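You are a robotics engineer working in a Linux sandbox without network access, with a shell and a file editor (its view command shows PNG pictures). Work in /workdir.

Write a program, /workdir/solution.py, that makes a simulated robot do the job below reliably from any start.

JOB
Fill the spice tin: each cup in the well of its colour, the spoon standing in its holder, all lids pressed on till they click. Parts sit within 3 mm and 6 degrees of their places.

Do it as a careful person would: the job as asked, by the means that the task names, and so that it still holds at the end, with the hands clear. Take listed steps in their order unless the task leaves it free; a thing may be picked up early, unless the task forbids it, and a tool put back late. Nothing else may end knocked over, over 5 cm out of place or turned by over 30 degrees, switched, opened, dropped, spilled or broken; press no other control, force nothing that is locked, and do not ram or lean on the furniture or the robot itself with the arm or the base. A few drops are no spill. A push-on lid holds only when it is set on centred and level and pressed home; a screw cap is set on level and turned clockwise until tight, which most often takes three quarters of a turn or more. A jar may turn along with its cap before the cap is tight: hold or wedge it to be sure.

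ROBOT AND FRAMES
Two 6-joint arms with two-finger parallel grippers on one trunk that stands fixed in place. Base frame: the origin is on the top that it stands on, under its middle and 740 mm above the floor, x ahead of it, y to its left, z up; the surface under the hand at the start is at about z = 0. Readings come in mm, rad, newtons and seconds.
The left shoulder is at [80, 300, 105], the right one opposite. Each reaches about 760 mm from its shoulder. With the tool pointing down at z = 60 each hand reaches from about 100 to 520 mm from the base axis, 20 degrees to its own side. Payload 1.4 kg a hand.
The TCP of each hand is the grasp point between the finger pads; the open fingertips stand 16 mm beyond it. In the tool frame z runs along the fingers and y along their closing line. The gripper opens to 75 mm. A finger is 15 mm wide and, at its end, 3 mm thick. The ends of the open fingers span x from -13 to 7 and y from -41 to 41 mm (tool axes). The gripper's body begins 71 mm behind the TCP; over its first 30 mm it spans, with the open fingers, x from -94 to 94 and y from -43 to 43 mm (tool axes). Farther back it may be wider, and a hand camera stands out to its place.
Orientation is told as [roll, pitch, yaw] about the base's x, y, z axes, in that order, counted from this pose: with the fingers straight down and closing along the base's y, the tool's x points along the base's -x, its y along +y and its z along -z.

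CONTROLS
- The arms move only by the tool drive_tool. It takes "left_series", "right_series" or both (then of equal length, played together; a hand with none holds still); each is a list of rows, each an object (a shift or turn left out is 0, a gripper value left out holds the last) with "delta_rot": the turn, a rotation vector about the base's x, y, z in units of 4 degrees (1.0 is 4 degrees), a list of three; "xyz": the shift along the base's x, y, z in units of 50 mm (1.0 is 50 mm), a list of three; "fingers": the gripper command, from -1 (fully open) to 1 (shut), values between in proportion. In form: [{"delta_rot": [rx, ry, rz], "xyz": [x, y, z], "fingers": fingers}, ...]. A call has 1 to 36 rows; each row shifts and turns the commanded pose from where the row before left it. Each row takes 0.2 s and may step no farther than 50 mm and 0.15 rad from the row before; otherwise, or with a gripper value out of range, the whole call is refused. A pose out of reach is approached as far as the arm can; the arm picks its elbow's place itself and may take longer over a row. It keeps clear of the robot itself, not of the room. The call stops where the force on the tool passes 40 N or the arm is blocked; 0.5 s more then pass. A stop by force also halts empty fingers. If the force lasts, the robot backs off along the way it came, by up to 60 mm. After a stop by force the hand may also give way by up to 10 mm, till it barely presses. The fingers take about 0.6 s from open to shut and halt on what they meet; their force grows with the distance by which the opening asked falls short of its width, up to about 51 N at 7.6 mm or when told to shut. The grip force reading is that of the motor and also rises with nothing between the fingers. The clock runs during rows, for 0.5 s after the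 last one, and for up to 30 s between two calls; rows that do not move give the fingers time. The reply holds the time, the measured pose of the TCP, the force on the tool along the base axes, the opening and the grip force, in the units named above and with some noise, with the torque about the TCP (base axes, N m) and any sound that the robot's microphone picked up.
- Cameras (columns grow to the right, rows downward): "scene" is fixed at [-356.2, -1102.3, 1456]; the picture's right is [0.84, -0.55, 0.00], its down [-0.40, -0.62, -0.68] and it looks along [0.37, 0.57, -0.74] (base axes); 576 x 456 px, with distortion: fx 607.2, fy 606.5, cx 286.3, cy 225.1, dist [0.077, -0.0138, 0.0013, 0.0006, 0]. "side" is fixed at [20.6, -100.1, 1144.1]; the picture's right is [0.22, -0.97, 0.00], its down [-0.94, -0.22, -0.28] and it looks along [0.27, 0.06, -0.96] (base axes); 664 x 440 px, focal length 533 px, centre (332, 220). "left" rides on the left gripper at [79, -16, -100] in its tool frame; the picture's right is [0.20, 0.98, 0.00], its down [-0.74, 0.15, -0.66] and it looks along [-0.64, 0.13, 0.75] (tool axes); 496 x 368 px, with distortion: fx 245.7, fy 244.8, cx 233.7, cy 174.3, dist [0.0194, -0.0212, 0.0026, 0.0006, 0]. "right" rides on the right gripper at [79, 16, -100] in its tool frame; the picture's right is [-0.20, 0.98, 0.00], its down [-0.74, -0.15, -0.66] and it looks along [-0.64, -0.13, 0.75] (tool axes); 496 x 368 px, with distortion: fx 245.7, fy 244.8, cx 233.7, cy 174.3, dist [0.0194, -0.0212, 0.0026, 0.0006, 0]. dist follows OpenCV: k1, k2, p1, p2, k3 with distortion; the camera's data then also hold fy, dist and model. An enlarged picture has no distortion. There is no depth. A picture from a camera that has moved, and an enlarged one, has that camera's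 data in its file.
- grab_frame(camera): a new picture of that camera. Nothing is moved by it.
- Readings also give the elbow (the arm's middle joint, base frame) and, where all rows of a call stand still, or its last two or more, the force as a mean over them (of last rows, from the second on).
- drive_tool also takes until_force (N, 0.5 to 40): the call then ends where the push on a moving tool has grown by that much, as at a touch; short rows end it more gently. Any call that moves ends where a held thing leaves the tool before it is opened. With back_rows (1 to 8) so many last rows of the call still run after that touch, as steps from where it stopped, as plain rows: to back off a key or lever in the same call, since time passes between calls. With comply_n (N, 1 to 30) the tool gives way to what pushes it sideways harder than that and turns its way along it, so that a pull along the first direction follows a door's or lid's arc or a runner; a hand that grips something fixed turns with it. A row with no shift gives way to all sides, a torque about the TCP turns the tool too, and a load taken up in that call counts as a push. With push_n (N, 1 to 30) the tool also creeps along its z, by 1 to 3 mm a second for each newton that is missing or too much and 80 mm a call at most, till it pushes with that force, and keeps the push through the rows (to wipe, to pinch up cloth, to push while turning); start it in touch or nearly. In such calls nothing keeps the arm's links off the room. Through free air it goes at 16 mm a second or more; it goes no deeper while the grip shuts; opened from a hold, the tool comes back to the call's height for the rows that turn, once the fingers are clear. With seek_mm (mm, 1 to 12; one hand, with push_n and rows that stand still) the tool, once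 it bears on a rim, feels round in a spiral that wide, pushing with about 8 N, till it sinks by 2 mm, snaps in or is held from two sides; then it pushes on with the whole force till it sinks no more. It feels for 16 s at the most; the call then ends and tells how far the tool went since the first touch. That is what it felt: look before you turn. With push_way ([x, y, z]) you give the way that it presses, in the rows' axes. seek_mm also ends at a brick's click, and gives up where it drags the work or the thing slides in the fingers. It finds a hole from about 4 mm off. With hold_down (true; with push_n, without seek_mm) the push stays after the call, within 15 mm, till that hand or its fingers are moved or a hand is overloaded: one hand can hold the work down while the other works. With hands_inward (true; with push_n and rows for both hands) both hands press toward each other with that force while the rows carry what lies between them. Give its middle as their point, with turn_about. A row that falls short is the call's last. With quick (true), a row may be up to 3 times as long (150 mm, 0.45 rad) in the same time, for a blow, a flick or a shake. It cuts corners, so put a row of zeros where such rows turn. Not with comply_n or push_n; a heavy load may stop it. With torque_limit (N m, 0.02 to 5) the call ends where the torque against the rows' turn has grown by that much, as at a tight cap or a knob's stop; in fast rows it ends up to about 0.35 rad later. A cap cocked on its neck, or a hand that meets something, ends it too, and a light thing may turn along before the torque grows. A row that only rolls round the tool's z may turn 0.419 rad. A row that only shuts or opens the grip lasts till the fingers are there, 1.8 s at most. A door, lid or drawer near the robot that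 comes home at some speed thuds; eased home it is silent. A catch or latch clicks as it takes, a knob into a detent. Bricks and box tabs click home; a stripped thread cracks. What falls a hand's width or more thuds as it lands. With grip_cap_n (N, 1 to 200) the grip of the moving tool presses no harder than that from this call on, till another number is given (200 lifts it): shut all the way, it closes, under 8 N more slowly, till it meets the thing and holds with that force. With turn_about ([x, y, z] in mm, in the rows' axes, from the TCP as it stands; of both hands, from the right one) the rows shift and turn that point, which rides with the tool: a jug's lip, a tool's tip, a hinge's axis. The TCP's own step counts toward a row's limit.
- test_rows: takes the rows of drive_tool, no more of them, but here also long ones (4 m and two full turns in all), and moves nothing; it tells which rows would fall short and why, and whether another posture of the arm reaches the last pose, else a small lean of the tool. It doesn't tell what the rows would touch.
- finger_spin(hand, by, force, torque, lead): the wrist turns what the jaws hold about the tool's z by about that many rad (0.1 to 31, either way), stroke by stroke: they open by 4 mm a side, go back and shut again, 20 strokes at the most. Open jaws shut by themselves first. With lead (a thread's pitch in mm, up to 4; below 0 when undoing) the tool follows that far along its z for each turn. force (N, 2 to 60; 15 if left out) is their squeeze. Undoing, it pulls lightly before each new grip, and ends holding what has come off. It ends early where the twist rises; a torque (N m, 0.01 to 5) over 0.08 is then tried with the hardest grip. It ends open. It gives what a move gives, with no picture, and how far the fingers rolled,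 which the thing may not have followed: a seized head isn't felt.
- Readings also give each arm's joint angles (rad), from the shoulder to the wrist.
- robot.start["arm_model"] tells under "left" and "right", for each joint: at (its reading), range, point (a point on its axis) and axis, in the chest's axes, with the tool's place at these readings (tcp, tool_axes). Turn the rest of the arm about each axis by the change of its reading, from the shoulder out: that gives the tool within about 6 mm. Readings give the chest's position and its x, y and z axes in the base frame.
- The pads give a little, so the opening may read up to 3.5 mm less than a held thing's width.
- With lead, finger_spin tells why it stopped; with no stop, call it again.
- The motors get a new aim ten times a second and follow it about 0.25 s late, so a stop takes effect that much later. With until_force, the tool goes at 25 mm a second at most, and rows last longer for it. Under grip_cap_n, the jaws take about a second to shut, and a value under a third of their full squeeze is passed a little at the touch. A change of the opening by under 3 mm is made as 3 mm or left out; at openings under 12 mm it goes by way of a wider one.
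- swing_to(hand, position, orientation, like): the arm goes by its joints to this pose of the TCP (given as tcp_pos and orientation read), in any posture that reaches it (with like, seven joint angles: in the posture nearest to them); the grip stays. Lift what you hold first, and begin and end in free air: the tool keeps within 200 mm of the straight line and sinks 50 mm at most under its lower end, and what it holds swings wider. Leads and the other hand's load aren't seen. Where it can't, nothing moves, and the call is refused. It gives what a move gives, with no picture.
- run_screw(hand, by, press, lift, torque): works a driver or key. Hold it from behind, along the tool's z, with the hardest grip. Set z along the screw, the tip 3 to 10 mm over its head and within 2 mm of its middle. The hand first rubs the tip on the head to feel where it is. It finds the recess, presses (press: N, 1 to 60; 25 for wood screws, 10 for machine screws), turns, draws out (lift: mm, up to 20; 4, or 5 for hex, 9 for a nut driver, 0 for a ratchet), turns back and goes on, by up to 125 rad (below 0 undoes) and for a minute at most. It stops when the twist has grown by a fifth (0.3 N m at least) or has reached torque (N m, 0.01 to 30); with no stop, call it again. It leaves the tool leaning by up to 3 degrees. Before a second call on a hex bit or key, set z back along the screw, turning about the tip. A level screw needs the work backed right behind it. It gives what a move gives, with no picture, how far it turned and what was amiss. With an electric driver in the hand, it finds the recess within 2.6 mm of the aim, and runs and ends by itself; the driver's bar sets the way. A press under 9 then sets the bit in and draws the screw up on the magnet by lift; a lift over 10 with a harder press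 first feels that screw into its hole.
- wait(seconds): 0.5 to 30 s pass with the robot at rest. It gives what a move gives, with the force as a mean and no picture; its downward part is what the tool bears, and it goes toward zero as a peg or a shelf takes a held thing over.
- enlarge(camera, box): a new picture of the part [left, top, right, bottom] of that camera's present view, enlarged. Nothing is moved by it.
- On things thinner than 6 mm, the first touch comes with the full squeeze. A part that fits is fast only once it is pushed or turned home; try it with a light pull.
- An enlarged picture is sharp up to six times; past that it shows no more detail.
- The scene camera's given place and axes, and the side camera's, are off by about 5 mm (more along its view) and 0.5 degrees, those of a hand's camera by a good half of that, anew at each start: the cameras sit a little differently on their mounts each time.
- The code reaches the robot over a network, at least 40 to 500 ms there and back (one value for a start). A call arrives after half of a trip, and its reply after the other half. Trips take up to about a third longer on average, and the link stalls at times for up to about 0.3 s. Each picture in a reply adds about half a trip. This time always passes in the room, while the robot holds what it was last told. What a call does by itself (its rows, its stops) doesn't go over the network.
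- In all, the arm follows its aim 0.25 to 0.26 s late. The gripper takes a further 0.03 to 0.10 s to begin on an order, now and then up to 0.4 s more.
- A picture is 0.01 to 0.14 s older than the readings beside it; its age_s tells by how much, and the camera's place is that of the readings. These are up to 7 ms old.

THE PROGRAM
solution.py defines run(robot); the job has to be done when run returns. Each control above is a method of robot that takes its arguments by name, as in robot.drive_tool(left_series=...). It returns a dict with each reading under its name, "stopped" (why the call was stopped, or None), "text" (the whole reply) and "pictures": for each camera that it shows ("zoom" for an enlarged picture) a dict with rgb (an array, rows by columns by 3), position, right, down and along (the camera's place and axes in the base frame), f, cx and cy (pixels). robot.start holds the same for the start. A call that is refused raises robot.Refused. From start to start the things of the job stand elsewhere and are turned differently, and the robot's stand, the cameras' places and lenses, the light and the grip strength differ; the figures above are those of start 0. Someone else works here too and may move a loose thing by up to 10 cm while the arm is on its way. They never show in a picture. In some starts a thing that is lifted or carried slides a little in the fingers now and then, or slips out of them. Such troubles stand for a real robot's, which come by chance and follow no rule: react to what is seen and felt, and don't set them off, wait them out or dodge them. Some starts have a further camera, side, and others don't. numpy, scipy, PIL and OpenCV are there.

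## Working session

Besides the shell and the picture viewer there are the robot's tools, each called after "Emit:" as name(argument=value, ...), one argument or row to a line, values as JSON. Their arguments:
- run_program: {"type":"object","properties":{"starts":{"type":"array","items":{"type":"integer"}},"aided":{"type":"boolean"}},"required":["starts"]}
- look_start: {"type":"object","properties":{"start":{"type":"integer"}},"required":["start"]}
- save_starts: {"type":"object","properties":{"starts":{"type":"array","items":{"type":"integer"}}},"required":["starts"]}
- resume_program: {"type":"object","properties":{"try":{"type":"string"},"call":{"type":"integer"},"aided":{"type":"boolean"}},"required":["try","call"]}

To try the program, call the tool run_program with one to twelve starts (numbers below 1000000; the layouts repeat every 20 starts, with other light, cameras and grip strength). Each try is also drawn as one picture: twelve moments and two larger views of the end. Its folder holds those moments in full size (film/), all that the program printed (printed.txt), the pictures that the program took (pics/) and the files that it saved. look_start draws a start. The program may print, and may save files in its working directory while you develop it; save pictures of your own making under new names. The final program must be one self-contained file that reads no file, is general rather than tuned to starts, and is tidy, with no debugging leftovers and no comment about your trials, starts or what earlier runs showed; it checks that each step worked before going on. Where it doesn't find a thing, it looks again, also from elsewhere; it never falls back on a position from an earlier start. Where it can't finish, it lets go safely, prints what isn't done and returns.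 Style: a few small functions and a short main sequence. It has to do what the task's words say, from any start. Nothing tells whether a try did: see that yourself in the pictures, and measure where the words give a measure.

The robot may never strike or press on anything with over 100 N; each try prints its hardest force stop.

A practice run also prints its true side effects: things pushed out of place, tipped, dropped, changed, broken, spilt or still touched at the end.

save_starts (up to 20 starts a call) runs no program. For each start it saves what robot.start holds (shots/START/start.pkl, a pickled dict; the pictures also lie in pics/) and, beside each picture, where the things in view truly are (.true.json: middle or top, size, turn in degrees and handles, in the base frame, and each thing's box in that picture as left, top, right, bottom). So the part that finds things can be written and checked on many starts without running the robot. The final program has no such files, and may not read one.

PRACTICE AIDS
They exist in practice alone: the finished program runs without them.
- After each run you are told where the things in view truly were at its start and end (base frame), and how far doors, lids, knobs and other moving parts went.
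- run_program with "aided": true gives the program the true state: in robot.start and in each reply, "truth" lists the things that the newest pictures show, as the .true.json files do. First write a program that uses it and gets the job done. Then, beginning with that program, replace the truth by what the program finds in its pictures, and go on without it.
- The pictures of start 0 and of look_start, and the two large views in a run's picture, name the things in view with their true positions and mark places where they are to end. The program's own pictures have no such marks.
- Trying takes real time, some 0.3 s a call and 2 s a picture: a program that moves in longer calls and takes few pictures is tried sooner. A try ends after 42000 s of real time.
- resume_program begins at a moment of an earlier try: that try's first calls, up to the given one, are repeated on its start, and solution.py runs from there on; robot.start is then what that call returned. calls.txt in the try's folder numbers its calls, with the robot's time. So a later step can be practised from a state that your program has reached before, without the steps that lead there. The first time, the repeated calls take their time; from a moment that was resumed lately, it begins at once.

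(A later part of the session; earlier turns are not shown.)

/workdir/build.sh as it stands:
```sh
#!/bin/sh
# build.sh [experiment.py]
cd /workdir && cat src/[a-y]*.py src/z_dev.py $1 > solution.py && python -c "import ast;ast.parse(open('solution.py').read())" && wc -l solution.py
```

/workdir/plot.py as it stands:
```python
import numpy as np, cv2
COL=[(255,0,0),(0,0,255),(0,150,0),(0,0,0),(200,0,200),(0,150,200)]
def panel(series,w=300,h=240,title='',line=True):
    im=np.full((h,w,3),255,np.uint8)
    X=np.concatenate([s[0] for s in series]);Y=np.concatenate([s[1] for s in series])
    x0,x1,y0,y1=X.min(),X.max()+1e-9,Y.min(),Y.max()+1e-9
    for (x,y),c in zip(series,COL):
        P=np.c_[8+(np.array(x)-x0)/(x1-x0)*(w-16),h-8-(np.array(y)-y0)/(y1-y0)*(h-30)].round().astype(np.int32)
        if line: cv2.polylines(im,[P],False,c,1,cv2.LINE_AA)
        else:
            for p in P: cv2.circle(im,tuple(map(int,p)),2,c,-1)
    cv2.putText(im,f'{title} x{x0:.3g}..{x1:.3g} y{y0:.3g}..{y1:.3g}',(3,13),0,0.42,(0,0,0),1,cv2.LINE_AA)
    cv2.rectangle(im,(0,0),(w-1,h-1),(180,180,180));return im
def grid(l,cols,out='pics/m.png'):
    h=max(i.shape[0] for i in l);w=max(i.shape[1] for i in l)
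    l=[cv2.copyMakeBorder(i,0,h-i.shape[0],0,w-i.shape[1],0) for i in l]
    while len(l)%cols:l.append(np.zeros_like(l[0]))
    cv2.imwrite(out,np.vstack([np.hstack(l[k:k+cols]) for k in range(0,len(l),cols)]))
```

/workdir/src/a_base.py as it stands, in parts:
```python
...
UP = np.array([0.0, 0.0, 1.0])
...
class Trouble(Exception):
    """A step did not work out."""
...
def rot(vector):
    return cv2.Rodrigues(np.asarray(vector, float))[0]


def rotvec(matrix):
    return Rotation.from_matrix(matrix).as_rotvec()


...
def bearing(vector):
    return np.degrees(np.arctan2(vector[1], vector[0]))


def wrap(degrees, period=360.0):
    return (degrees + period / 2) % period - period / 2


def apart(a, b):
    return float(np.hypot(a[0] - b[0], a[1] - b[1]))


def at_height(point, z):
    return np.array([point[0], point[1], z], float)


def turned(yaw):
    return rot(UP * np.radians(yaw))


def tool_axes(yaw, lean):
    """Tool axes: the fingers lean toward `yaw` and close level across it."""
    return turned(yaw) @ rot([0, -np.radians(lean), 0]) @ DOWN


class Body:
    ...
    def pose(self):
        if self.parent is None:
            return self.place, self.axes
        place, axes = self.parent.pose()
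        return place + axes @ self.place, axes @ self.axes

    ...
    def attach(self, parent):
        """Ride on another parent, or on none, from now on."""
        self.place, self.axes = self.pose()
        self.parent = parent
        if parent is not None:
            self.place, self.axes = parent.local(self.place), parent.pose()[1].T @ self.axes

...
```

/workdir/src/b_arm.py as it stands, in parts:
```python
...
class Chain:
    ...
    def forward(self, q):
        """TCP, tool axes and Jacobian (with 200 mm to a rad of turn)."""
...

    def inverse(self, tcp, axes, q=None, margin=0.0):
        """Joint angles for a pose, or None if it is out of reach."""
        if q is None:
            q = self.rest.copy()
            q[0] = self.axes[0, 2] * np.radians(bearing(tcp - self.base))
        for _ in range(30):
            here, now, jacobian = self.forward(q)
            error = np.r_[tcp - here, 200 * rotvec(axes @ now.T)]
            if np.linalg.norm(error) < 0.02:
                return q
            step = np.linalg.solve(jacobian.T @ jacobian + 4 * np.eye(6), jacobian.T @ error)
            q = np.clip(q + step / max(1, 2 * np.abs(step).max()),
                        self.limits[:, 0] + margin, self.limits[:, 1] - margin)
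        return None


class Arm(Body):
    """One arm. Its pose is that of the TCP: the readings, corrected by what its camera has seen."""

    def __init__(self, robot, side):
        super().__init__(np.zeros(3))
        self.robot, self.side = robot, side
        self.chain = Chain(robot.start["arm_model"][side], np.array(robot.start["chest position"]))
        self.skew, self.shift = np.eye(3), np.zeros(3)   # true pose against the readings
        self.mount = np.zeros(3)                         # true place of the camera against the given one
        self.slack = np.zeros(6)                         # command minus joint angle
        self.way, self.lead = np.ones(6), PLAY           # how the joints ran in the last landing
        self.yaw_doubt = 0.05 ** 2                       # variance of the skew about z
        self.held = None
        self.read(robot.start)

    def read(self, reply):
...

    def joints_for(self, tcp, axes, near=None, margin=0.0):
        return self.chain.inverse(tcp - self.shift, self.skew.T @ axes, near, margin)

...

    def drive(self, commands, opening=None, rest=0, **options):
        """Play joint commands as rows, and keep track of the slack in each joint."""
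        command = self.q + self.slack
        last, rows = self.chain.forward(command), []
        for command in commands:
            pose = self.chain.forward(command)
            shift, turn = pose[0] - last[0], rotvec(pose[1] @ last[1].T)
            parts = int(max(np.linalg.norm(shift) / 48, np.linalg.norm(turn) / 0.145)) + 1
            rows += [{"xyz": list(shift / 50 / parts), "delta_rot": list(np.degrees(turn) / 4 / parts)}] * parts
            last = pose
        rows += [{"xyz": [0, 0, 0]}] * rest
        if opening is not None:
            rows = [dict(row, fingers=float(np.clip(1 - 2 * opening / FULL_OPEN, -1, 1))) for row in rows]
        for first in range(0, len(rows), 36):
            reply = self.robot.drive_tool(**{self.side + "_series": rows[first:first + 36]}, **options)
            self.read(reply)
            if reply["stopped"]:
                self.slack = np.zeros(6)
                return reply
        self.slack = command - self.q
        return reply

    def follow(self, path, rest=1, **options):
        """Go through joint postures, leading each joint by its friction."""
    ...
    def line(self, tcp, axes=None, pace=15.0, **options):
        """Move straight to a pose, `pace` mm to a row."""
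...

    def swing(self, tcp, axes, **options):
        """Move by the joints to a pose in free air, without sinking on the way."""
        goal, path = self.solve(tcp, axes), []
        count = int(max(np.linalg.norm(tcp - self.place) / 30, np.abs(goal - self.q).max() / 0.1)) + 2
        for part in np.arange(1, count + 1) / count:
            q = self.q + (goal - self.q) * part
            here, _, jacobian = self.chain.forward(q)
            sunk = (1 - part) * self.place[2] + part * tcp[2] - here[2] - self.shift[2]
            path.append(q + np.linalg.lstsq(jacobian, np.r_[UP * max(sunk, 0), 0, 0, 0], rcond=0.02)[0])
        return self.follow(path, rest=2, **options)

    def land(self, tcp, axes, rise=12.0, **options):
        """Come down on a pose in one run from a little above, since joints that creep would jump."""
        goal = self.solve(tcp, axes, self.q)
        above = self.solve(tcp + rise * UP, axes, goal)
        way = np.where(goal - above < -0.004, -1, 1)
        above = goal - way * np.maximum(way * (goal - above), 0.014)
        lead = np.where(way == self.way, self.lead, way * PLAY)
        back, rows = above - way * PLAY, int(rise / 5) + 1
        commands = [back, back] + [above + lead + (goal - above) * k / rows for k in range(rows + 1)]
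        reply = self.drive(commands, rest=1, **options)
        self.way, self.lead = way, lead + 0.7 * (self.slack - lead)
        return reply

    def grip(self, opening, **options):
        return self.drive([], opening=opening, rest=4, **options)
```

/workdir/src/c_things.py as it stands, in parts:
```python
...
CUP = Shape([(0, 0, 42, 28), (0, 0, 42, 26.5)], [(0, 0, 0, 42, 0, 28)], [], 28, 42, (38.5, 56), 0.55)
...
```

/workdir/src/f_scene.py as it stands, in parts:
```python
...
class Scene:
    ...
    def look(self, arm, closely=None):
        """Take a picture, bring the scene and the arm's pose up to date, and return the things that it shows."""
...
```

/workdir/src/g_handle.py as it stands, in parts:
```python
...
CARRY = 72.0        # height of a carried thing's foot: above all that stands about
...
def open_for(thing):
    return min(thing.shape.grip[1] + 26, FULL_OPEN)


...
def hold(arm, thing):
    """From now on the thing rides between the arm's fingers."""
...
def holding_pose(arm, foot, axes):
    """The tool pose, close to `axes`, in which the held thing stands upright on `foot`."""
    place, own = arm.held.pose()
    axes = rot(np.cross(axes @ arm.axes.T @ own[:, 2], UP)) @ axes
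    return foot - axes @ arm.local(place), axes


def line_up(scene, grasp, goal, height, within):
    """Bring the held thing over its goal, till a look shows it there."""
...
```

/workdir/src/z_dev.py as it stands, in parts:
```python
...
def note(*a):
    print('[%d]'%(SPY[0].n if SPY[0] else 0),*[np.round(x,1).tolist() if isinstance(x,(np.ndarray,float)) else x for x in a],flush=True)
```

```bash
cd /workdir; cat src/g_handle.py src/z_dev.py x1.py; cat dev.py show.py
```

```text
# ---------------------------------------------------------------- handling

CARRY = 72.0        # height of a carried thing's foot: above all that stands about
Grasp = collections.namedtuple("Grasp", "arm pad take leave")     # pinch point in the tool frame; tool axes at both ends


def hand_points(arm, opening):
    """Points on the outside of the fingers, the palm and the camera, in the tool frame."""
    z = np.array([16.5, 12, 8, 4, 0, -5, -11, -20, -30, -40])
    far, thick = -5.7 - 0.8 * (16 - z), np.interp(-z, -FINGER[3:, 2], FINGER[3:, 1])
    finger = np.vstack([np.c_[7.3 + part * (far - 7.3), thick * share, z]
                        for part, share in ((0, 0), (0, 1), (0.5, 1), (1, 0.7))])
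    corners = np.array(list(itertools.product((-1, 0, 1), repeat=3)))
    camera = [79, -16 if arm.side == "left" else 16, -100] + 14 * corners
    return np.vstack(both_fingers(finger, opening) + [camera, [0, 0, -80] + corners * [40, 55, 15]])


def best_axes(arm, thing, foot, lean, pad, opening, others, enough):
    """The reachable way to hold the thing at `foot` that leaves the hand most room, and that room."""
    pinch, outward = foot + UP * thing.shape.grip[0], bearing(foot - arm.chain.base)
    hand, options = hand_points(arm, opening) - pad, []
    near = [each for each in others if each is not thing and apart(each.pose()[0], foot) < 170 + each.shape.radius]
    for turn in range(-90, 91, 6):
        axes = tool_axes(outward + turn, lean)
        points = pinch + hand @ axes.T
        room = min([each.gap(points) for each in near] + [points[:, 2].min() + 10, enough,
                   np.linalg.norm((points - arm.chain.base)[:, :2], axis=1).min() - 90])
        options.append((room - abs(turn) / 50, room, axes))
    for _, room, axes in sorted(options, key=lambda option: -option[0])[:14]:
        tcp = pinch - axes @ pad
        if all(arm.joints_for(tcp + UP * rise, axes, margin=0.06) is not None for rise in (CARRY + 8 - foot[2], 0)):
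            return axes, room
    return None, -np.inf


def plan_grasp(scene, arm, thing, goal, leans):
    """How the arm can take the thing and set it down at `goal`; None if it cannot."""
    width, plans = thing.shape.grip[1], []
    for lean, offset in itertools.product(leans, (-1.0, -3.5, 1.5)):
        pad = np.array([offset, 0, 10])
        leave, room = best_axes(arm, thing, goal, lean, pad, width + 5, scene.things, 6)
        take, space = best_axes(arm, thing, thing.place, lean, pad, open_for(thing), scene.things, 12)
        score = min(room, space / 2) - leans.index(lean) / 2 - abs(offset + 1) / 5
        if room > 0.5 and space > 3:
            plans.append((score, Grasp(arm, pad, take, leave)))
            if score > 4:
                break
    return max(plans, key=lambda plan: plan[0], default=(0, None))[1]


def open_for(thing):
    return min(thing.shape.grip[1] + 26, FULL_OPEN)


def pick(scene, thing, grasp):
    arm = grasp.arm

    def tcp(rise):
        return thing.place + UP * (thing.shape.grip[0] + rise) - grasp.take @ grasp.pad

    hover = max(CARRY - thing.place[2], 90 - thing.shape.grip[0])
    arm.swing(tcp(hover), grasp.take, opening=open_for(thing))
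    if thing not in scene.look(arm):
        raise Trouble(f"the {thing.name} is not where it was")
    arm.line(tcp(hover - 10), grasp.take, rest=0)
    arm.line(tcp(20), grasp.take)
    if thing not in scene.look(arm, thing):
        raise Trouble(f"the {thing.name} is not where it was")
    arm.land(tcp(0), grasp.take, rise=28)
    scene.look(arm, thing)
    note("before grip", arm.local(thing.world(UP * thing.shape.grip[0])) - grasp.pad)
    arm.grip(0, grip_cap_n=30 if thing.shape is CUP else 200)
    note("gripped", arm.width)
    hold(arm, thing)
    scene.look(arm, thing)
    arm.line(arm.place + UP * (CARRY - thing.pose()[0][2]))
    scene.look(arm, thing)
    note("lifted", thing.parent.place - grasp.pad, np.degrees(rotvec(thing.parent.axes)))


def hold(arm, thing):
    """From now on the thing rides between the arm's fingers."""
    pinch = Body(arm.local(thing.world(UP * thing.shape.grip[0])), parent=arm)
    thing.attach(pinch)
    pinch.place[1] = 0
    pinch.axes = rot(np.cross(thing.axes[:, 2], thing.axes[:, 2] * [1, 0, 1]))
    arm.held = thing


def holding_pose(arm, foot, axes):
    """The tool pose, close to `axes`, in which the held thing stands upright on `foot`."""
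    place, own = arm.held.pose()
    axes = rot(np.cross(axes @ arm.axes.T @ own[:, 2], UP)) @ axes
    return foot - axes @ arm.local(place), axes


def line_up(scene, grasp, goal, height, within):
    """Bring the held thing over its goal, till a look shows it there."""
    arm = grasp.arm
    for attempt in range(6):
        arm.land(*holding_pose(arm, goal() + UP * height, grasp.leave))
        seen = scene.look(arm, arm.held)
        foot, axes = arm.held.pose()
        note("line up", foot - goal(), np.degrees(axes[:2, 2]), arm.held in seen, scene.tin in seen)
        if attempt and apart(foot, goal()) < within:
            return


import pickle
LOG=[]
class Spy:
    """dev only: records every call"""
    def __init__(s,robot): s.r=robot; s.start=robot.start; s.Refused=robot.Refused; s.tag=''; s.scene=None; s.n=0
    def __getattr__(s,name):
        f=getattr(s.r,name)
        def call(**kw):
            r=f(**kw);s.n+=1;SPY[0]=s
            st=snap(s.scene) if name=='grab_frame' and s.scene else None
            LOG.append(dict(name=name,kw=kw,tag=s.tag,r={k:v for k,v in r.items()},state=st))
            if r.get('stopped') or (name=='drive_tool' and any(w in r['text'].lower() for w in('click','sound','thud','heard'))): note('REPLY',r.get('stopped'),[l for l in r['text'].split('\n') if not l.startswith(('left_','right_','chest','time'))],[k for k in r if not k.startswith(('left_','right_','chest','time'))])
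            return r
        return call
    def save(s,**extra): pickle.dump(dict(log=LOG,start=s.start,**extra),open('log.pkl','wb'))
SPY=[None]
def snap(S):
    ix={id(t):i for i,t in enumerate(S.things)}
    def par(t):
        p=t.parent
        return None if p is None else ix[id(p)] if id(p) in ix else (p.parent.side,p.place.copy(),p.axes.copy())
    return dict(things=[(t.name,t.place.copy(),t.axes.copy(),par(t)) for t in S.things],arms={a.side:(a.skew,a.shift,a.mount,a.yaw_doubt,a.slack.copy(),S.last_look.get(a,[None])[0]) for a in(S.left,S.right)})
def note(*a):
    print('[%d]'%(SPY[0].n if SPY[0] else 0),*[np.round(x,1).tolist() if isinstance(x,(np.ndarray,float)) else x for x in a],flush=True)
def inspect(S,arm,thing):
    v=S.frame(arm);V=[v,S.close_up(v,thing.corners(8))]
    sup=fit(V,[S.tin]+S.packed(),{arm:([1,1,0],[0,0,2]),S.tin:([0,0,2],[3,3,0]),thing:([3,3,0],[3,3,3])},S.things);arm.learn()
    return sup[thing]
def run(robot):
    robot=Spy(robot);S=Scene(robot);robot.scene=S;L,R=S.left,S.right
    try:
        L.swing(np.array([300,420,140.]),tool_axes(0,10))
        V=[]
        for p,yaw in(((330,-340,145),70),((310,-150,145),70),((310,-260,145),-70),((290,-430,145),-70),((260,-20,135),70),((330,-140,145),40)):
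            R.swing(np.array(p,float),tool_axes(yaw,8));V.append(S.frame(R))
            if len(V)==3: calibrate(R,V);note('mount',R.mount)
            if len(V)>=3: S.look(R)
        for name in('mustard','cumin'):
            cup=S.loose(name)[0];goal=lambda:S.tin.world(WELLS[name]+UP*4)
            g=plan_grasp(S,R,cup,goal(),(10,15,20,25,30));note(name,g.pad,g.take[:,2],g.leave[:,2])
            pick(S,cup,g)
            line_up(S,g,goal,13,.5)
            R.land(*holding_pose(R,goal()-UP*4,g.leave),rise=28);note('down',cup.pose()[0]-goal(),R.force,R.slack*1000)
            let_go(R,S.tin,61)
            note('cup in tin',inspect(S,R,cup),cup.place-WELLS[name],np.degrees(cup.axes[:2,2]))
            R.line(R.place+UP*15)
            goal=lambda:cup.world(UP*37)
            for k in range(3):
                lid=min(S.loose('lid'),key=lambda t:t.place[1])
                g=plan_grasp(S,R,lid,goal(),(10,15,20,25,30));note('lid',g.pad,g.take[:,2],g.leave[:,2])
                try: pick(S,lid,g);break
                except Trouble as e:
                    note(str(e),lid.place);R.line(at_height(R.place,110));S.look(R)
            line_up(S,g,goal,10,.5)
            R.land(*holding_pose(R,goal()-UP*2,g.leave),rise=24);note('down',lid.pose()[0]-goal(),R.force,R.slack*1000)
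            S.look(R,lid);note('down',lid.pose()[0]-goal(),np.degrees(lid.pose()[1][:2,2]))
            for n in(8,16,28):
                r=R.drive([],rest=6,push_n=n,push_way=[0,0,-1]);note('push',n,lid.pose()[0]-goal(),R.force)
            S.look(R,lid);note('pushed',lid.pose()[0]-goal(),np.degrees(lid.pose()[1][:2,2]))
            let_go(R,cup,30);note('lid on cup',inspect(S,R,lid),lid.place,np.degrees(lid.axes[:2,2]))
            R.line(R.place+UP*15)
    finally: robot.save()
import pickle,glob,json,sys,time
for _f in sorted(glob.glob('/workdir/src/[a-y]*.py')): exec(compile(open(_f).read(),_f,'exec'))
from plot import grid
class Fake:
    def __init__(s,start): s.start=start
def frames(run,tag=None):
    """yield (arms, side, picture, entry) along a Spy log"""
    d=pickle.load(open(f'/workdir/runs/{run}/log.pkl','rb'));F=Fake(d['start']);A={s:Arm(F,s) for s in('left','right')}
    for l in d['log']:
        r=l['r']
        if 'left_tcp_pos' in r:
            for a in A.values(): a.read(r)
        if r.get('pictures') and (tag is None or l['tag']==tag): yield A,l['kw']['camera'],list(r['pictures'].values())[0],l
def overlay(view,things,s=2,gamma=.7,others=()):
    im=cv2.resize((255*view.rgb**gamma).astype(np.uint8)[...,::-1],None,fx=s,fy=s,interpolation=cv2.INTER_CUBIC)
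    for t in things:
        P,_=open_edges(view,t,list(things)+list(others))
        for u in view.pixels(P): cv2.circle(im,(int(round((u[0]+.5)*s-.5)),int(round((u[1]+.5)*s-.5))),1 if s>2 else 0,(0,255,0),-1)
    cs,_=cv2.findContours(cv2.resize(view.free,None,fx=s,fy=s).astype(np.uint8),cv2.RETR_LIST,cv2.CHAIN_APPROX_SIMPLE);cv2.drawContours(im,cs,-1,(255,0,255),1)
    return im
def truth(n):
    T=[]
    for c in ('scene','side','left','right'):
        try: L=json.load(open(f'/workdir/shots/{n%20}/pics/000_{c}.true.json'))['things']
        except FileNotFoundError: continue
        for t in L:
            if not any(t['centre']==u['centre'] for u in T): T.append(t)
    return T
def as_things(T):
    out=[]
    for t in T:
        n=t['name'];sh=TIN if 'tin' in n.split() else LID if 'clear' in n else BIG_LID if 'big' in n else SPOON if 'spoon' in n else CUP if 'cup' in n else None
        if sh: out.append(Thing(n.split()[0] if sh is CUP else {id(TIN):'tin',id(LID):'lid',id(BIG_LID):'big lid',id(SPOON):'spoon'}[id(sh)],sh,at_height(t['centre'],t['foot_top_z'][0]),turned(t['yaw']+90)))
    return out
np.set_printoptions(precision=2,suppress=True,linewidth=170)
from dev import *
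def restore(S,A,st):
    S.things=[]
    for n,p,a,par in st['things']:
        sh={'tin':TIN,'lid':LID,'big lid':BIG_LID,'spoon':SPOON}.get(n,CUP);S.things.append(Thing(n,sh,p,a))
    for a in A.values(): a.held=None
    for t,(n,p,a,par) in zip(S.things,st['things']):
        if isinstance(par,int): t.parent=S.things[par]
        elif par: t.parent=Body(par[1],par[2],A[par[0]]);A[par[0]].held=t
    S.tin=next(iter(S.loose('tin')),None)
    for s,a in A.items():
        a.skew,a.shift,a.mount,a.yaw_doubt,a.slack,ll=st['arms'][s];a.place,a.axes=a.read_tcp+a.shift,a.skew@a.read_axes
        S.last_look.pop(a,None)
        if ll is not None: S.last_look[a]=(ll,{})
def looks(run):
    """replay each look: yields call number, scene, arm, views (state restored to before the look)"""
    d=pickle.load(open(f'/workdir/runs/{run}/log.pkl','rb'));S=Scene(Fake(d['start']));A={'left':S.left,'right':S.right};L=d['log']
    for i,l in enumerate(L):
        r=l['r']
        if 'left_tcp_pos' in r:
            for a in A.values(): a.read(r)
        if l['name']=='grab_frame' and l['state']:
            def make(l=l,i=i):
                restore(S,A,l['state']);a=A[l['kw']['camera']];V=[View(a,l['r']['pictures'][a.side])]
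                if i+1<len(L) and L[i+1]['name']=='enlarge': V.append(View(a,L[i+1]['r']['pictures']['zoom']))
                S.frame=lambda a:V[0];S.close_up=lambda v,p:V[-1]
                return S,a,V
            yield i+1,make
def focus(S,a,V):
    if len(V)<2: return None
    if a.held: return a.held
    return min([t for t in S.things if t.shape is not TIN],key=lambda t:np.linalg.norm(V[1].pixels(t.world(UP*t.shape.height/2))-np.array(V[1].size)/2))
if __name__=='__main__':
    out=[];want=[int(x) for x in sys.argv[4:]]
    for n,make in looks(sys.argv[1]):
        if n in want:
            S,a,V=make();seen=S.look(a,focus(S,a,V))
            print(n,a.place,np.degrees(rotvec(a.skew)),a.shift,[(t.name,t.pose()[0].round(1).tolist()) for t in seen])
            for v in V:
                im=overlay(v,seen,float(sys.argv[3]),others=S.things);cv2.putText(im,str(n),(5,18),0,.6,(0,0,255),2);out.append(im)
    grid(out,int(sys.argv[2]),'pics/m.jpg')
```

```bash
cd /workdir; cat > /tmp/p.py <<'EOF'
import re
def sub(path, old, new):
    s=open(path).read(); assert s.count(old)==1,(path,old,s.count(old)); open(path,'w').write(s.replace(old,new))
def between(path, a, b, new):
    s=open(path).read(); i=s.index(a); j=s.index(b,i) if b else len(s); open(path,'w').write(s[:i]+new+s[j:])
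EOF
cp /tmp/p.py ed.py
cat > /tmp/e1.py <<'EOF'
from ed import *
sub('src/a_base.py','def tool_axes(','def yaw_of(axes):\n    return bearing(axes[:, 1]) - 90\n\n\ndef tool_axes(')
between('src/b_arm.py','    def inverse(','class Arm(Body)','''    def nearest(self, tcp, axes, q=None, margin=0.0):
        """The joint angles that come nearest to a pose, and whether they reach it."""
        if q is None:
            q = self.rest.copy()
            q[0] = self.axes[0, 2] * np.radians(bearing(tcp - self.base))
        for _ in range(30):
            here, now, jacobian = self.forward(q)
            error = np.r_[tcp - here, 200 * rotvec(axes @ now.T)]
            if np.linalg.norm(error) < 0.02:
                return q, True
            step = np.linalg.solve(jacobian.T @ jacobian + 4 * np.eye(6), jacobian.T @ error)
            q = np.clip(q + step / max(1, 2 * np.abs(step).max()),
                        self.limits[:, 0] + margin, self.limits[:, 1] - margin)
        return q, False


''')
between('src/b_arm.py','    def joints_for(','    def drive(','''    def nearest(self, tcp, axes, near=None, margin=0.0):
        return self.chain.nearest(tcp - self.shift, self.skew.T @ axes, near, margin)

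    def reaches(self, tcp, axes):
        return self.nearest(tcp, axes, margin=0.07)[1]

    def solve(self, tcp, axes, near=None):
        q, reached = self.nearest(tcp, axes, near)
        if not reached:
            raise Trouble(f"the {self.side} hand cannot reach {np.round(tcp)}")
        return q

''')
sub('src/b_arm.py','''                self.slack = np.zeros(6)
                return reply
''','''                self.slack = np.zeros(6)
                raise Trouble(reply["stopped"])
''')
between('src/b_arm.py','    def swing(','    def land(','''    def swing(self, tcp, axes, **options):
        """Move to a pose in free air, on a straight line as far as the arm's reach allows."""
        goal, path, ends = self.solve(tcp, axes), [self.q], []
        for place, own in ((self.place, self.axes), (tcp, axes)):
            ends.append((wrap(yaw_of(own) - bearing(place - self.chain.base)), turned(-yaw_of(own)) @ own))
        (twist, lean), (last_twist, last_lean) = ends
        count = int(max(np.linalg.norm(tcp - self.place) / 30, np.abs(goal - self.q).max() / 0.1)) + 2
        for step in range(1, count):
            part = step / count
            place = self.place + part * (tcp - self.place)
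            yaw = bearing(place - self.chain.base) + twist + part * (last_twist - twist)
            q, reached = self.nearest(place, turned(yaw) @ rot(part * rotvec(last_lean @ lean.T)) @ lean, path[-1])
            path.append(q if reached else path[-1] + (goal - path[-1]) / (count - step + 1))
        return self.follow(path[1:] + [goal], rest=2, **options)

''')
sub('src/b_arm.py','lead + 0.7 *','lead + 0.8 *')
sub('src/g_handle.py','arm.joints_for(tcp + UP * rise, axes, margin=0.06) is not None','arm.reaches(tcp + UP * rise, axes)')
between('src/g_handle.py','def pick(','def hold(','''def expect(scene, arm, thing, closely=None):
    """Look, and make sure that the thing is still about where it was."""
    was = thing.pose()[0]
    if thing not in scene.look(arm, closely) or apart(thing.pose()[0], was) > 25:
        raise Trouble(f"the {thing.name} is not where it was")


def pick(scene, thing, grasp):
    arm, (height, width) = grasp.arm, thing.shape.grip

    def tcp(rise):
        return thing.place + UP * (height + rise) - grasp.take @ grasp.pad

    arm.swing(tcp(max(CARRY - thing.place[2], 90 - height)), grasp.take, opening=open_for(thing))
    expect(scene, arm, thing)
    arm.line(tcp(40), grasp.take, rest=0)
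    arm.land(tcp(16), grasp.take, rise=20)
    expect(scene, arm, thing, thing)
    for attempt in range(5):
        arm.land(tcp(0), grasp.take, rise=20 if attempt == 0 else 12)
        expect(scene, arm, thing, thing)
        miss = (arm.place - tcp(0)) @ turned(yaw_of(arm.axes))
        note("before grip", miss)
        if (np.abs(miss) < [1.5, 2, 1.5]).all():
            break
    arm.grip(0, grip_cap_n=30 if thing.shape is CUP else 200)
    note("gripped", arm.width)
    if not -4 < arm.width - width < 3:
        raise Trouble(f"the fingers missed the {thing.name}")
    hold(arm, thing)
    scene.look(arm, thing)
    arm.line(arm.place + UP * (CARRY - thing.pose()[0][2]))
    check_hold(scene, arm)
    note("lifted", thing.parent.place - grasp.pad, np.degrees(rotvec(thing.parent.axes)))


def check_hold(scene, arm):
    seen = scene.look(arm, arm.held)
    if arm.held not in seen or not -4 < arm.width - arm.held.shape.grip[1] < 3:
        raise Trouble(f"the {arm.held.name} is no longer held properly")
    return seen


''')
between('src/g_handle.py','def line_up(',None,'''def line_up(scene, grasp, goal, height, within):
    """Bring the held thing over its goal in the tin, till a look shows it there."""
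    arm = grasp.arm
    arm.swing(*holding_pose(arm, at_height(goal(), CARRY + 3), grasp.leave))
    for attempt in range(8):
        if scene.tin not in check_hold(scene, arm):
            raise Trouble("the tin is not where it was")
        foot, axes = arm.held.pose()
        note("line up", foot - goal(), np.degrees(axes[:2, 2]))
        if attempt > 1 and apart(foot, goal()) < within:
            return
        arm.land(*holding_pose(arm, goal() + UP * height, grasp.leave), rise=12 if attempt else 20)


def let_go(arm, parent, opening):
    arm.grip(opening)
    arm.held.attach(parent)
    arm.held = None
    arm.line(arm.place + UP * 30)


''')
EOF
cp /tmp/e1.py e1.py && python e1.py && rm e1.py && ./build.sh x1.py
```

```text
873 solution.py
```

Emit:
run_program(
  starts=[0],
  aided=true,
)

```text
start 0: the program crashed; ended at 33 s after 17 calls; force stops 0; side effects: none; picture: runs/011_start0/film.png
truly, at the start (base frame, mm): round spice tin middle [377.0, -86.0, 25.0], turned -84.0 degrees; little brass spoon middle [447.0, 369.0, 30.0], turned -90.0 degrees; mustard cup middle [237.0, 94.0, 25.0], turned -90.0 degrees; masoor cup middle [237.0, 186.0, 25.0], turned -90.0 degrees; turmeric cup middle [238.0, 278.0, 25.0], turned -90.0 degrees; fennel cup middle [239.0, 370.0, 25.0], turned -90.0 degrees; cumin cup middle [341.0, 94.0, 25.0], turned -90.0 degrees; chilli cup middle [341.0, 186.0, 25.0], turned -90.0 degrees; urad cup middle [342.0, 278.0, 25.0], turned -90.0 degrees; clear cup lid middle [343.0, 370.0, 16.0], turned -90.0 degrees; clear cup lid middle [445.0, 93.0, 16.0], turned -90.0 degrees; clear cup lid middle [445.0, 185.0, 16.0], turned -90.0 degrees; clear cup lid middle [446.0, 277.0, 16.0], turned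 -90.0 degrees; clear cup lid middle [221.0, -308.0, 16.0], turned -84.0 degrees; clear cup lid middle [324.0, -297.0, 16.0], turned -84.0 degrees; clear cup lid middle [427.0, -285.0, 16.0], turned -84.0 degrees
truly, at the end (base frame, mm): round spice tin middle [377.0, -86.0, 25.0], turned -84.0 degrees; little brass spoon middle [447.0, 369.0, 30.0], turned -90.0 degrees; mustard cup middle [237.0, 94.0, 25.0], turned -90.0 degrees; masoor cup middle [237.0, 186.0, 25.0], turned -90.0 degrees; turmeric cup middle [238.0, 278.0, 25.0], turned -90.0 degrees; fennel cup middle [239.0, 370.0, 25.0], turned -90.0 degrees; cumin cup middle [341.0, 94.0, 25.0], turned -90.0 degrees; chilli cup middle [341.0, 186.0, 25.0], turned -90.0 degrees; urad cup middle [342.0, 278.0, 25.0], turned -90.0 degrees; clear cup lid middle [343.0, 370.0, 16.0], turned -90.0 degrees; clear cup lid middle [445.0, 93.0, 16.0], turned -90.0 degrees; clear cup lid middle [445.0, 185.0, 16.0], turned -90.0 degrees; clear cup lid middle [446.0, 277.0, 16.0], turned -90.0 degrees; clear cup lid middle [221.0, -308.0, 16.0], turned -84.0 degrees; clear cup lid middle [324.0, -297.0, 16.0], turned -84.0 degrees; clear cup lid middle [427.0, -285.0, 16.0], turned -84.0 degrees
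[7] mount [1.5, -0.4, 0.4]
Traceback (most recent call last):
  File "solution.py", line 850, in run
    cup=S.loose(name)[0];goal=lambda:S.tin.world(WELLS[name]+UP*4)
        ~~~~~~~~~~~~~^^^
IndexError: list index out of range
```

```bash
cd /workdir; python show.py 011_start0 3 1 $(seq 1 20)
```

```text
3 [ 328.7  -340.7   149.33] [-1.56 -0.93 -0.01] [-0.    0.    4.33] [('lid', [217.6, -302.1, 4.0]), ('lid', [322.9, -295.1, 4.0]), ('lid', [427.1, -288.2, 4.0])]
5 [ 308.1 -151.3  143.9] [-1.08 -1.45 -0.  ] [-0.   0.   1.5] [('tin', [377.1, -89.4, -0.0])]
7 [ 309.7  -260.1   152.01] [ 1.04 -0.37  0.  ] [-0.    0.    5.71] [('lid', [219.1, -306.2, 4.0]), ('lid', [324.6, -298.4, 4.0]), ('lid', [429.3, -290.4, 4.0])]
8 [ 309.7  -260.1   152.68] [ 0.78 -0.29  0.  ] [-0.    0.    6.38] [('lid', [218.1, -305.6, 4.0]), ('lid', [323.6, -297.7, 4.0]), ('lid', [428.3, -289.7, 4.0])]
10 [ 289.   -429.7   143.68] [ 0.78 -0.29  0.  ] [-0.    0.    6.38] []
11 [ 289.   -429.7   143.68] [ 0.78 -0.29  0.  ] [-0.    0.    6.38] []
13 [260.   -20.6  128.94] [-0.55 -1.88  0.02] [ 0.    0.   -0.56] [('tin', [372.7, -92.6, 0.0]), ('cumin', [343.0, 89.8, 4.0]), ('lid', [442.8, 168.3, 4.0])]
14 [260.   -20.6  129.58] [-0.46 -1.79  0.02] [0.   0.   0.08] [('tin', [372.6, -92.4, 0.0]), ('cumin', [343.1, 90.4, 4.0])]
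16 [ 331.4  -141.6   145.59] [-1.54 -1.52  0.03] [-0.    0.    0.79] [('tin', [377.9, -91.2, 0.0]), ('lid', [421.4, -292.5, 4.0])]
17 [ 331.4  -141.6   145.67] [-1.53 -1.52  0.03] [-0.    0.    0.87] [('tin', [378.0, -91.2, 0.0]), ('lid', [421.4, -292.5, 4.0])]
```

View /workdir/pics/m.jpg

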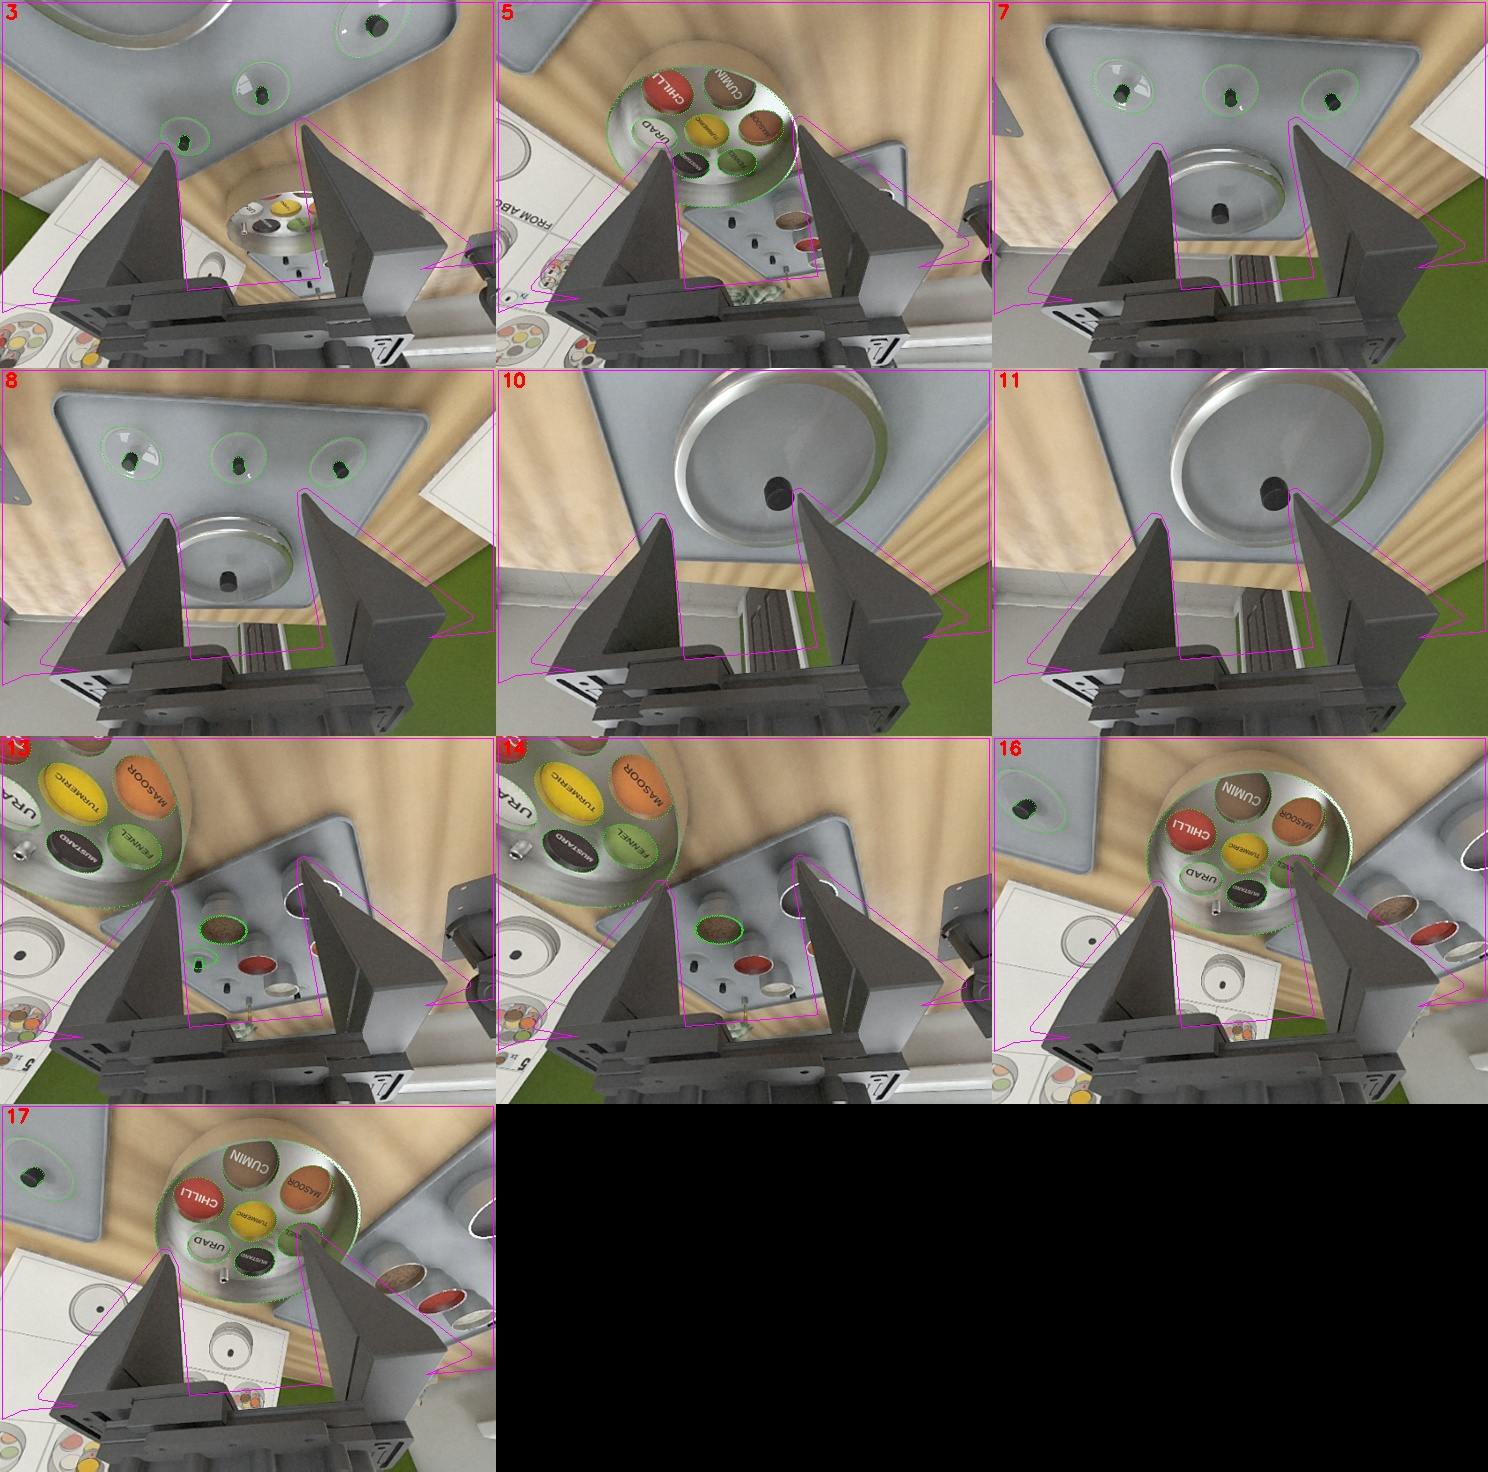

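```bash
cd /workdir; sed -i 's/((260,-20,135),70),((330,-140,145),40)/((260,40,135),70),((330,-140,145),40)/' x1.py; ./build.sh x1.py
```

```text
873 solution.py
```

Emit:
run_program(
  starts=[0],
  aided=true,
)

```text
start 0: the program crashed; ended at 166 s after 120 calls; force stops 0; side effects: cup lid4 is still touched; picture: runs/012_start0/film.png
truly, at the start (base frame, mm): round spice tin middle [377.0, -86.0, 25.0], turned -84.0 degrees; little brass spoon middle [447.0, 369.0, 30.0], turned -90.0 degrees; mustard cup middle [237.0, 94.0, 25.0], turned -90.0 degrees; masoor cup middle [237.0, 186.0, 25.0], turned -90.0 degrees; turmeric cup middle [238.0, 278.0, 25.0], turned -90.0 degrees; fennel cup middle [239.0, 370.0, 25.0], turned -90.0 degrees; cumin cup middle [341.0, 94.0, 25.0], turned -90.0 degrees; chilli cup middle [341.0, 186.0, 25.0], turned -90.0 degrees; urad cup middle [342.0, 278.0, 25.0], turned -90.0 degrees; clear cup lid middle [343.0, 370.0, 16.0], turned -90.0 degrees; clear cup lid middle [445.0, 93.0, 16.0], turned -90.0 degrees; clear cup lid middle [445.0, 185.0, 16.0], turned -90.0 degrees; clear cup lid middle [446.0, 277.0, 16.0], turned -90.0 degrees; clear cup lid middle [221.0, -308.0, 16.0], turned -84.0 degrees; clear cup lid middle [324.0, -297.0, 16.0], turned -84.0 degrees; clear cup lid middle [427.0, -285.0, 16.0], turned -84.0 degrees
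truly, at the end (base frame, mm): round spice tin middle [353.0, -5.0, 25.0], turned -65.0 degrees; little brass spoon middle [435.0, 424.0, 30.0], turned -89.0 degrees; mustard cup middle [377.0, 51.0, 35.0], turned -84.0 degrees; masoor cup middle [228.0, 237.0, 25.0], turned -89.0 degrees; turmeric cup middle [227.0, 329.0, 25.0], turned -89.0 degrees; fennel cup middle [225.0, 421.0, 25.0], turned -89.0 degrees; cumin cup middle [334.0, 147.0, 25.0], turned -89.0 degrees; chilli cup middle [332.0, 239.0, 25.0], turned -89.0 degrees; urad cup middle [331.0, 331.0, 25.0], turned -89.0 degrees; clear cup lid middle [329.0, 423.0, 16.0], turned -89.0 degrees; clear cup lid middle [438.0, 148.0, 16.0], turned -89.0 degrees; clear cup lid middle [436.0, 240.0, 16.0], turned -89.0 degrees; clear cup lid middle [435.0, 332.0, 16.0], turned -89.0 degrees; clear cup lid middle [363.0, 63.0, 60.0], turned 86.0 degrees; clear cup lid middle [324.0, -297.0, 16.0], turned -84.0 degrees; clear cup lid middle [427.0, -285.0, 16.0], turned -84.0 degrees
[7] mount [1.7, -0.9, 0.3]
[17] mustard [-3.5, 0.0, 10.0] [0.1, 0.2, -1.0] [0.1, 0.1, -1.0]
[26] before grip [-0.0, 1.4, -1.7]
[29] before grip [0.1, 0.1, 2.7]
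[32] before grip [0.3, -1.4, 2.9]
[35] before grip [-0.9, -0.1, -1.0]
[36] gripped 55.4
[41] lifted [-0.2, 0.0, -0.9] [0.0, -0.2, -0.0]
[44] line up [6.8, -4.7, 78.2] [0.1, -0.3]
[47] line up [-3.2, -4.0, 7.3] [1.5, 1.8]
[50] line up [-0.3, 1.2, 8.2] [0.6, 0.1]
[53] line up [-0.7, -0.5, 11.3] [0.4, 0.2]
[56] line up [-0.5, 0.1, 10.9] [0.2, 0.2]
[59] line up [1.2, 2.0, 16.4] [-0.4, 0.1]
[62] line up [-0.7, -1.1, 8.5] [-0.1, -0.1]
[65] line up [0.5, 0.3, 17.7] [-0.1, 0.1]
[67] down [1.0, -0.3, -0.1] [0.6, -0.1, 0.7] [3.6, 5.4, 25.8, -28.1, 13.3, 10.5]
[71] cup in tin 0.8 [0.6, -0.6, 4.3] [0.1, -0.3]
[72] lid [-1.0, 0.0, 10.0] [-0.0, -0.2, -1.0] [0.1, 0.1, -1.0]
[81] before grip [-0.5, -1.0, 0.4]
[82] gripped 11.5
[87] lifted [-1.5, -0.8, 0.3] [0.7, 0.8, -0.1]
[90] line up [-1.8, -1.0, 33.5] [0.3, 0.9]
[93] line up [-0.3, -0.3, 3.0] [1.0, 0.7]
[96] line up [0.9, 1.0, 8.9] [1.7, 0.4]
[99] line up [0.5, -0.3, 9.7] [0.8, -0.1]
[102] line up [-1.4, 0.2, 8.9] [0.3, -0.3]
[105] line up [-0.2, -0.0, 9.8] [0.5, 0.2]
[106] down [-0.4, -3.6, 5.5] [1.6, 0.1, 7.7] [8.1, 22.3, 37.8, -45.1, 3.6, 12.5]
[108] down [-0.5, -4.4, 6.2] [-0.5, 1.0]
[109] push 8 [-0.3, -4.4, 6.1] [1.5, 0.8, 9.7]
[110] push 16 [-0.2, -4.0, 5.5] [0.1, 0.3, 15.3]
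[111] push 28 [0.2, -2.9, 3.9] [-2.4, -1.1, 23.3]
[113] pushed [0.3, -3.6, 4.9] [-2.4, 0.5]
[117] lid on cup 0.6 [-4.5, -0.3, 39.5] [1.8, 3.9]
[118] cumin [-3.5, 0.0, 10.0] [0.1, 0.2, -1.0] [0.2, 0.1, -1.0]
Traceback (most recent call last):
  File "solution.py", line 852, in run
    pick(S,cup,g)
    ~~~~^^^^^^^^^
  File "solution.py", line 746, in pick
    expect(scene, arm, thing)
    ~~~~~~^^^^^^^^^^^^^^^^^^^
  File "solution.py", line 736, in expect
    raise Trouble(f"the {thing.name} is not where it was")
<run_path>.Trouble: the cumin is not where it was
```

```bash
cd /workdir; python show.py 012_start0 4 1 $(seq 103 120); python - <<'EOF'
from dev import *
d=pickle.load(open('runs/012_start0/log.pkl','rb'))
for i,l in enumerate(d['log']):
    r=l['r']
    if i+1>=100 and 'right_tcp_pos' in r:
        print(i+1,l['name'],len(l['kw'].get('right_series',[])),r['right_tcp_pos'],r['right_grip_width'],r['right_contact_force'],[(t['name'][:8],t['centre']) for t in r.get('truth',[]) if 'tin' in t['name'] or 'mustard' in t['name'] or t['centre'][2]>40])
EOF
```

```text
104 [421.7  -54.3   76.56] [-1.28 -0.61  2.42] [0.   0.   1.16] [('tin', [374.8, -88.1, 0.0]), ('lid', [440.4, 90.9, 4.0]), ('mustard', [425.1, -52.6, 4.3]), ('lid', [425.0, -52.8, 51.1])]
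107 [421.2  -57.7   72.68] [-1.34 -0.81  2.42] [0.   0.   1.58] [('tin', [374.8, -87.6, -0.0]), ('lid', [440.2, 91.3, 4.0]), ('mustard', [425.1, -52.1, 4.3]), ('lid', [424.6, -56.8, 47.5])]
112 [421.   -56.7   71.81] [-1.41 -0.98  2.41] [0.   0.   3.21] [('tin', [374.6, -87.3, -0.0]), ('lid', [439.4, 90.9, 4.0]), ('mustard', [424.8, -51.7, 4.3]), ('lid', [425.2, -55.5, 46.2])]
116 [419.8  -52.1   71.22] [-1.27 -1.23  2.41] [0.   0.   2.32] [('tin', [377.5, -89.3, 0.0]), ('lid', [427.2, -52.6, 44.7]), ('mustard', [428.0, -54.3, 4.3])]
120 [338.7   83.2   80.06] [-1.07 -1.61  2.4 ] [0.   0.   0.16] [('tin', [351.2, -6.5, 0.0]), ('cumin', [330.6, 146.2, 4.0]), ('lid', [434.1, 148.4, 4.0])]
100 drive_tool 7 [420.3, -54.3, 75.1] 11.5 [1.2, 0.1, 1.4] [('round sp', [377.0, -86.0, 25.0]), ('mustard ', [427.0, -52.0, 25.0]), ('clear cu', [425.0, -51.0, 62.0])]
103 drive_tool 7 [421.7, -54.3, 75.4] 11.5 [0.5, -1.0, 2.0] [('round sp', [377.0, -86.0, 25.0]), ('mustard ', [427.0, -52.0, 25.0]), ('clear cu', [427.0, -51.0, 62.0])]
106 drive_tool 9 [421.2, -57.7, 71.1] 11.8 [1.6, 0.1, 7.7] [('round sp', [377.0, -86.0, 25.0]), ('mustard ', [427.0, -52.0, 25.0]), ('clear cu', [427.0, -56.0, 59.0])]
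109 drive_tool 6 [421.4, -57.6, 71.0] 11.8 [1.5, 0.8, 9.7] [('round sp', [377.0, -86.0, 25.0]), ('mustard ', [427.0, -51.0, 25.0]), ('clear cu', [427.0, -55.0, 59.0])]
110 drive_tool 6 [421.2, -57.4, 70.4] 11.8 [0.1, 0.3, 15.3] [('round sp', [377.0, -86.0, 25.0]), ('mustard ', [427.0, -51.0, 25.0]), ('clear cu', [427.0, -55.0, 59.0])]
111 drive_tool 6 [421.0, -56.7, 68.6] 11.8 [-2.4, -1.1, 23.3] [('round sp', [377.0, -86.0, 25.0]), ('mustard ', [427.0, -51.0, 25.0]), ('clear cu', [427.0, -55.0, 58.0])]
114 drive_tool 4 [419.6, -51.4, 67.0] 29.5 [-4.7, -0.8, 19.9] [('round sp', [377.0, -86.0, 25.0]), ('mustard ', [428.0, -51.0, 25.0]), ('clear cu', [428.0, -53.0, 56.0])]
115 drive_tool 4 [419.8, -52.1, 68.9] 29.8 [-5.4, -3.0, 4.7] [('round sp', [377.0, -86.0, 25.0]), ('mustard ', [428.0, -51.0, 25.0]), ('clear cu', [428.0, -53.0, 56.0])]
118 drive_tool 3 [419.8, -52.3, 69.0] 29.8 [-0.5, 1.2, 8.4] [('round sp', [377.0, -86.0, 25.0]), ('mustard ', [428.0, -51.0, 25.0]), ('clear cu', [428.0, -53.0, 56.0])]
119 drive_tool 11 [338.7, 83.2, 79.9] 74.9 [-2.7, -5.3, 0.9] [('round sp', [353.0, -5.0, 25.0]), ('mustard ', [378.0, 51.0, 34.0]), ('clear cu', [365.0, 61.0, 61.0])]
```

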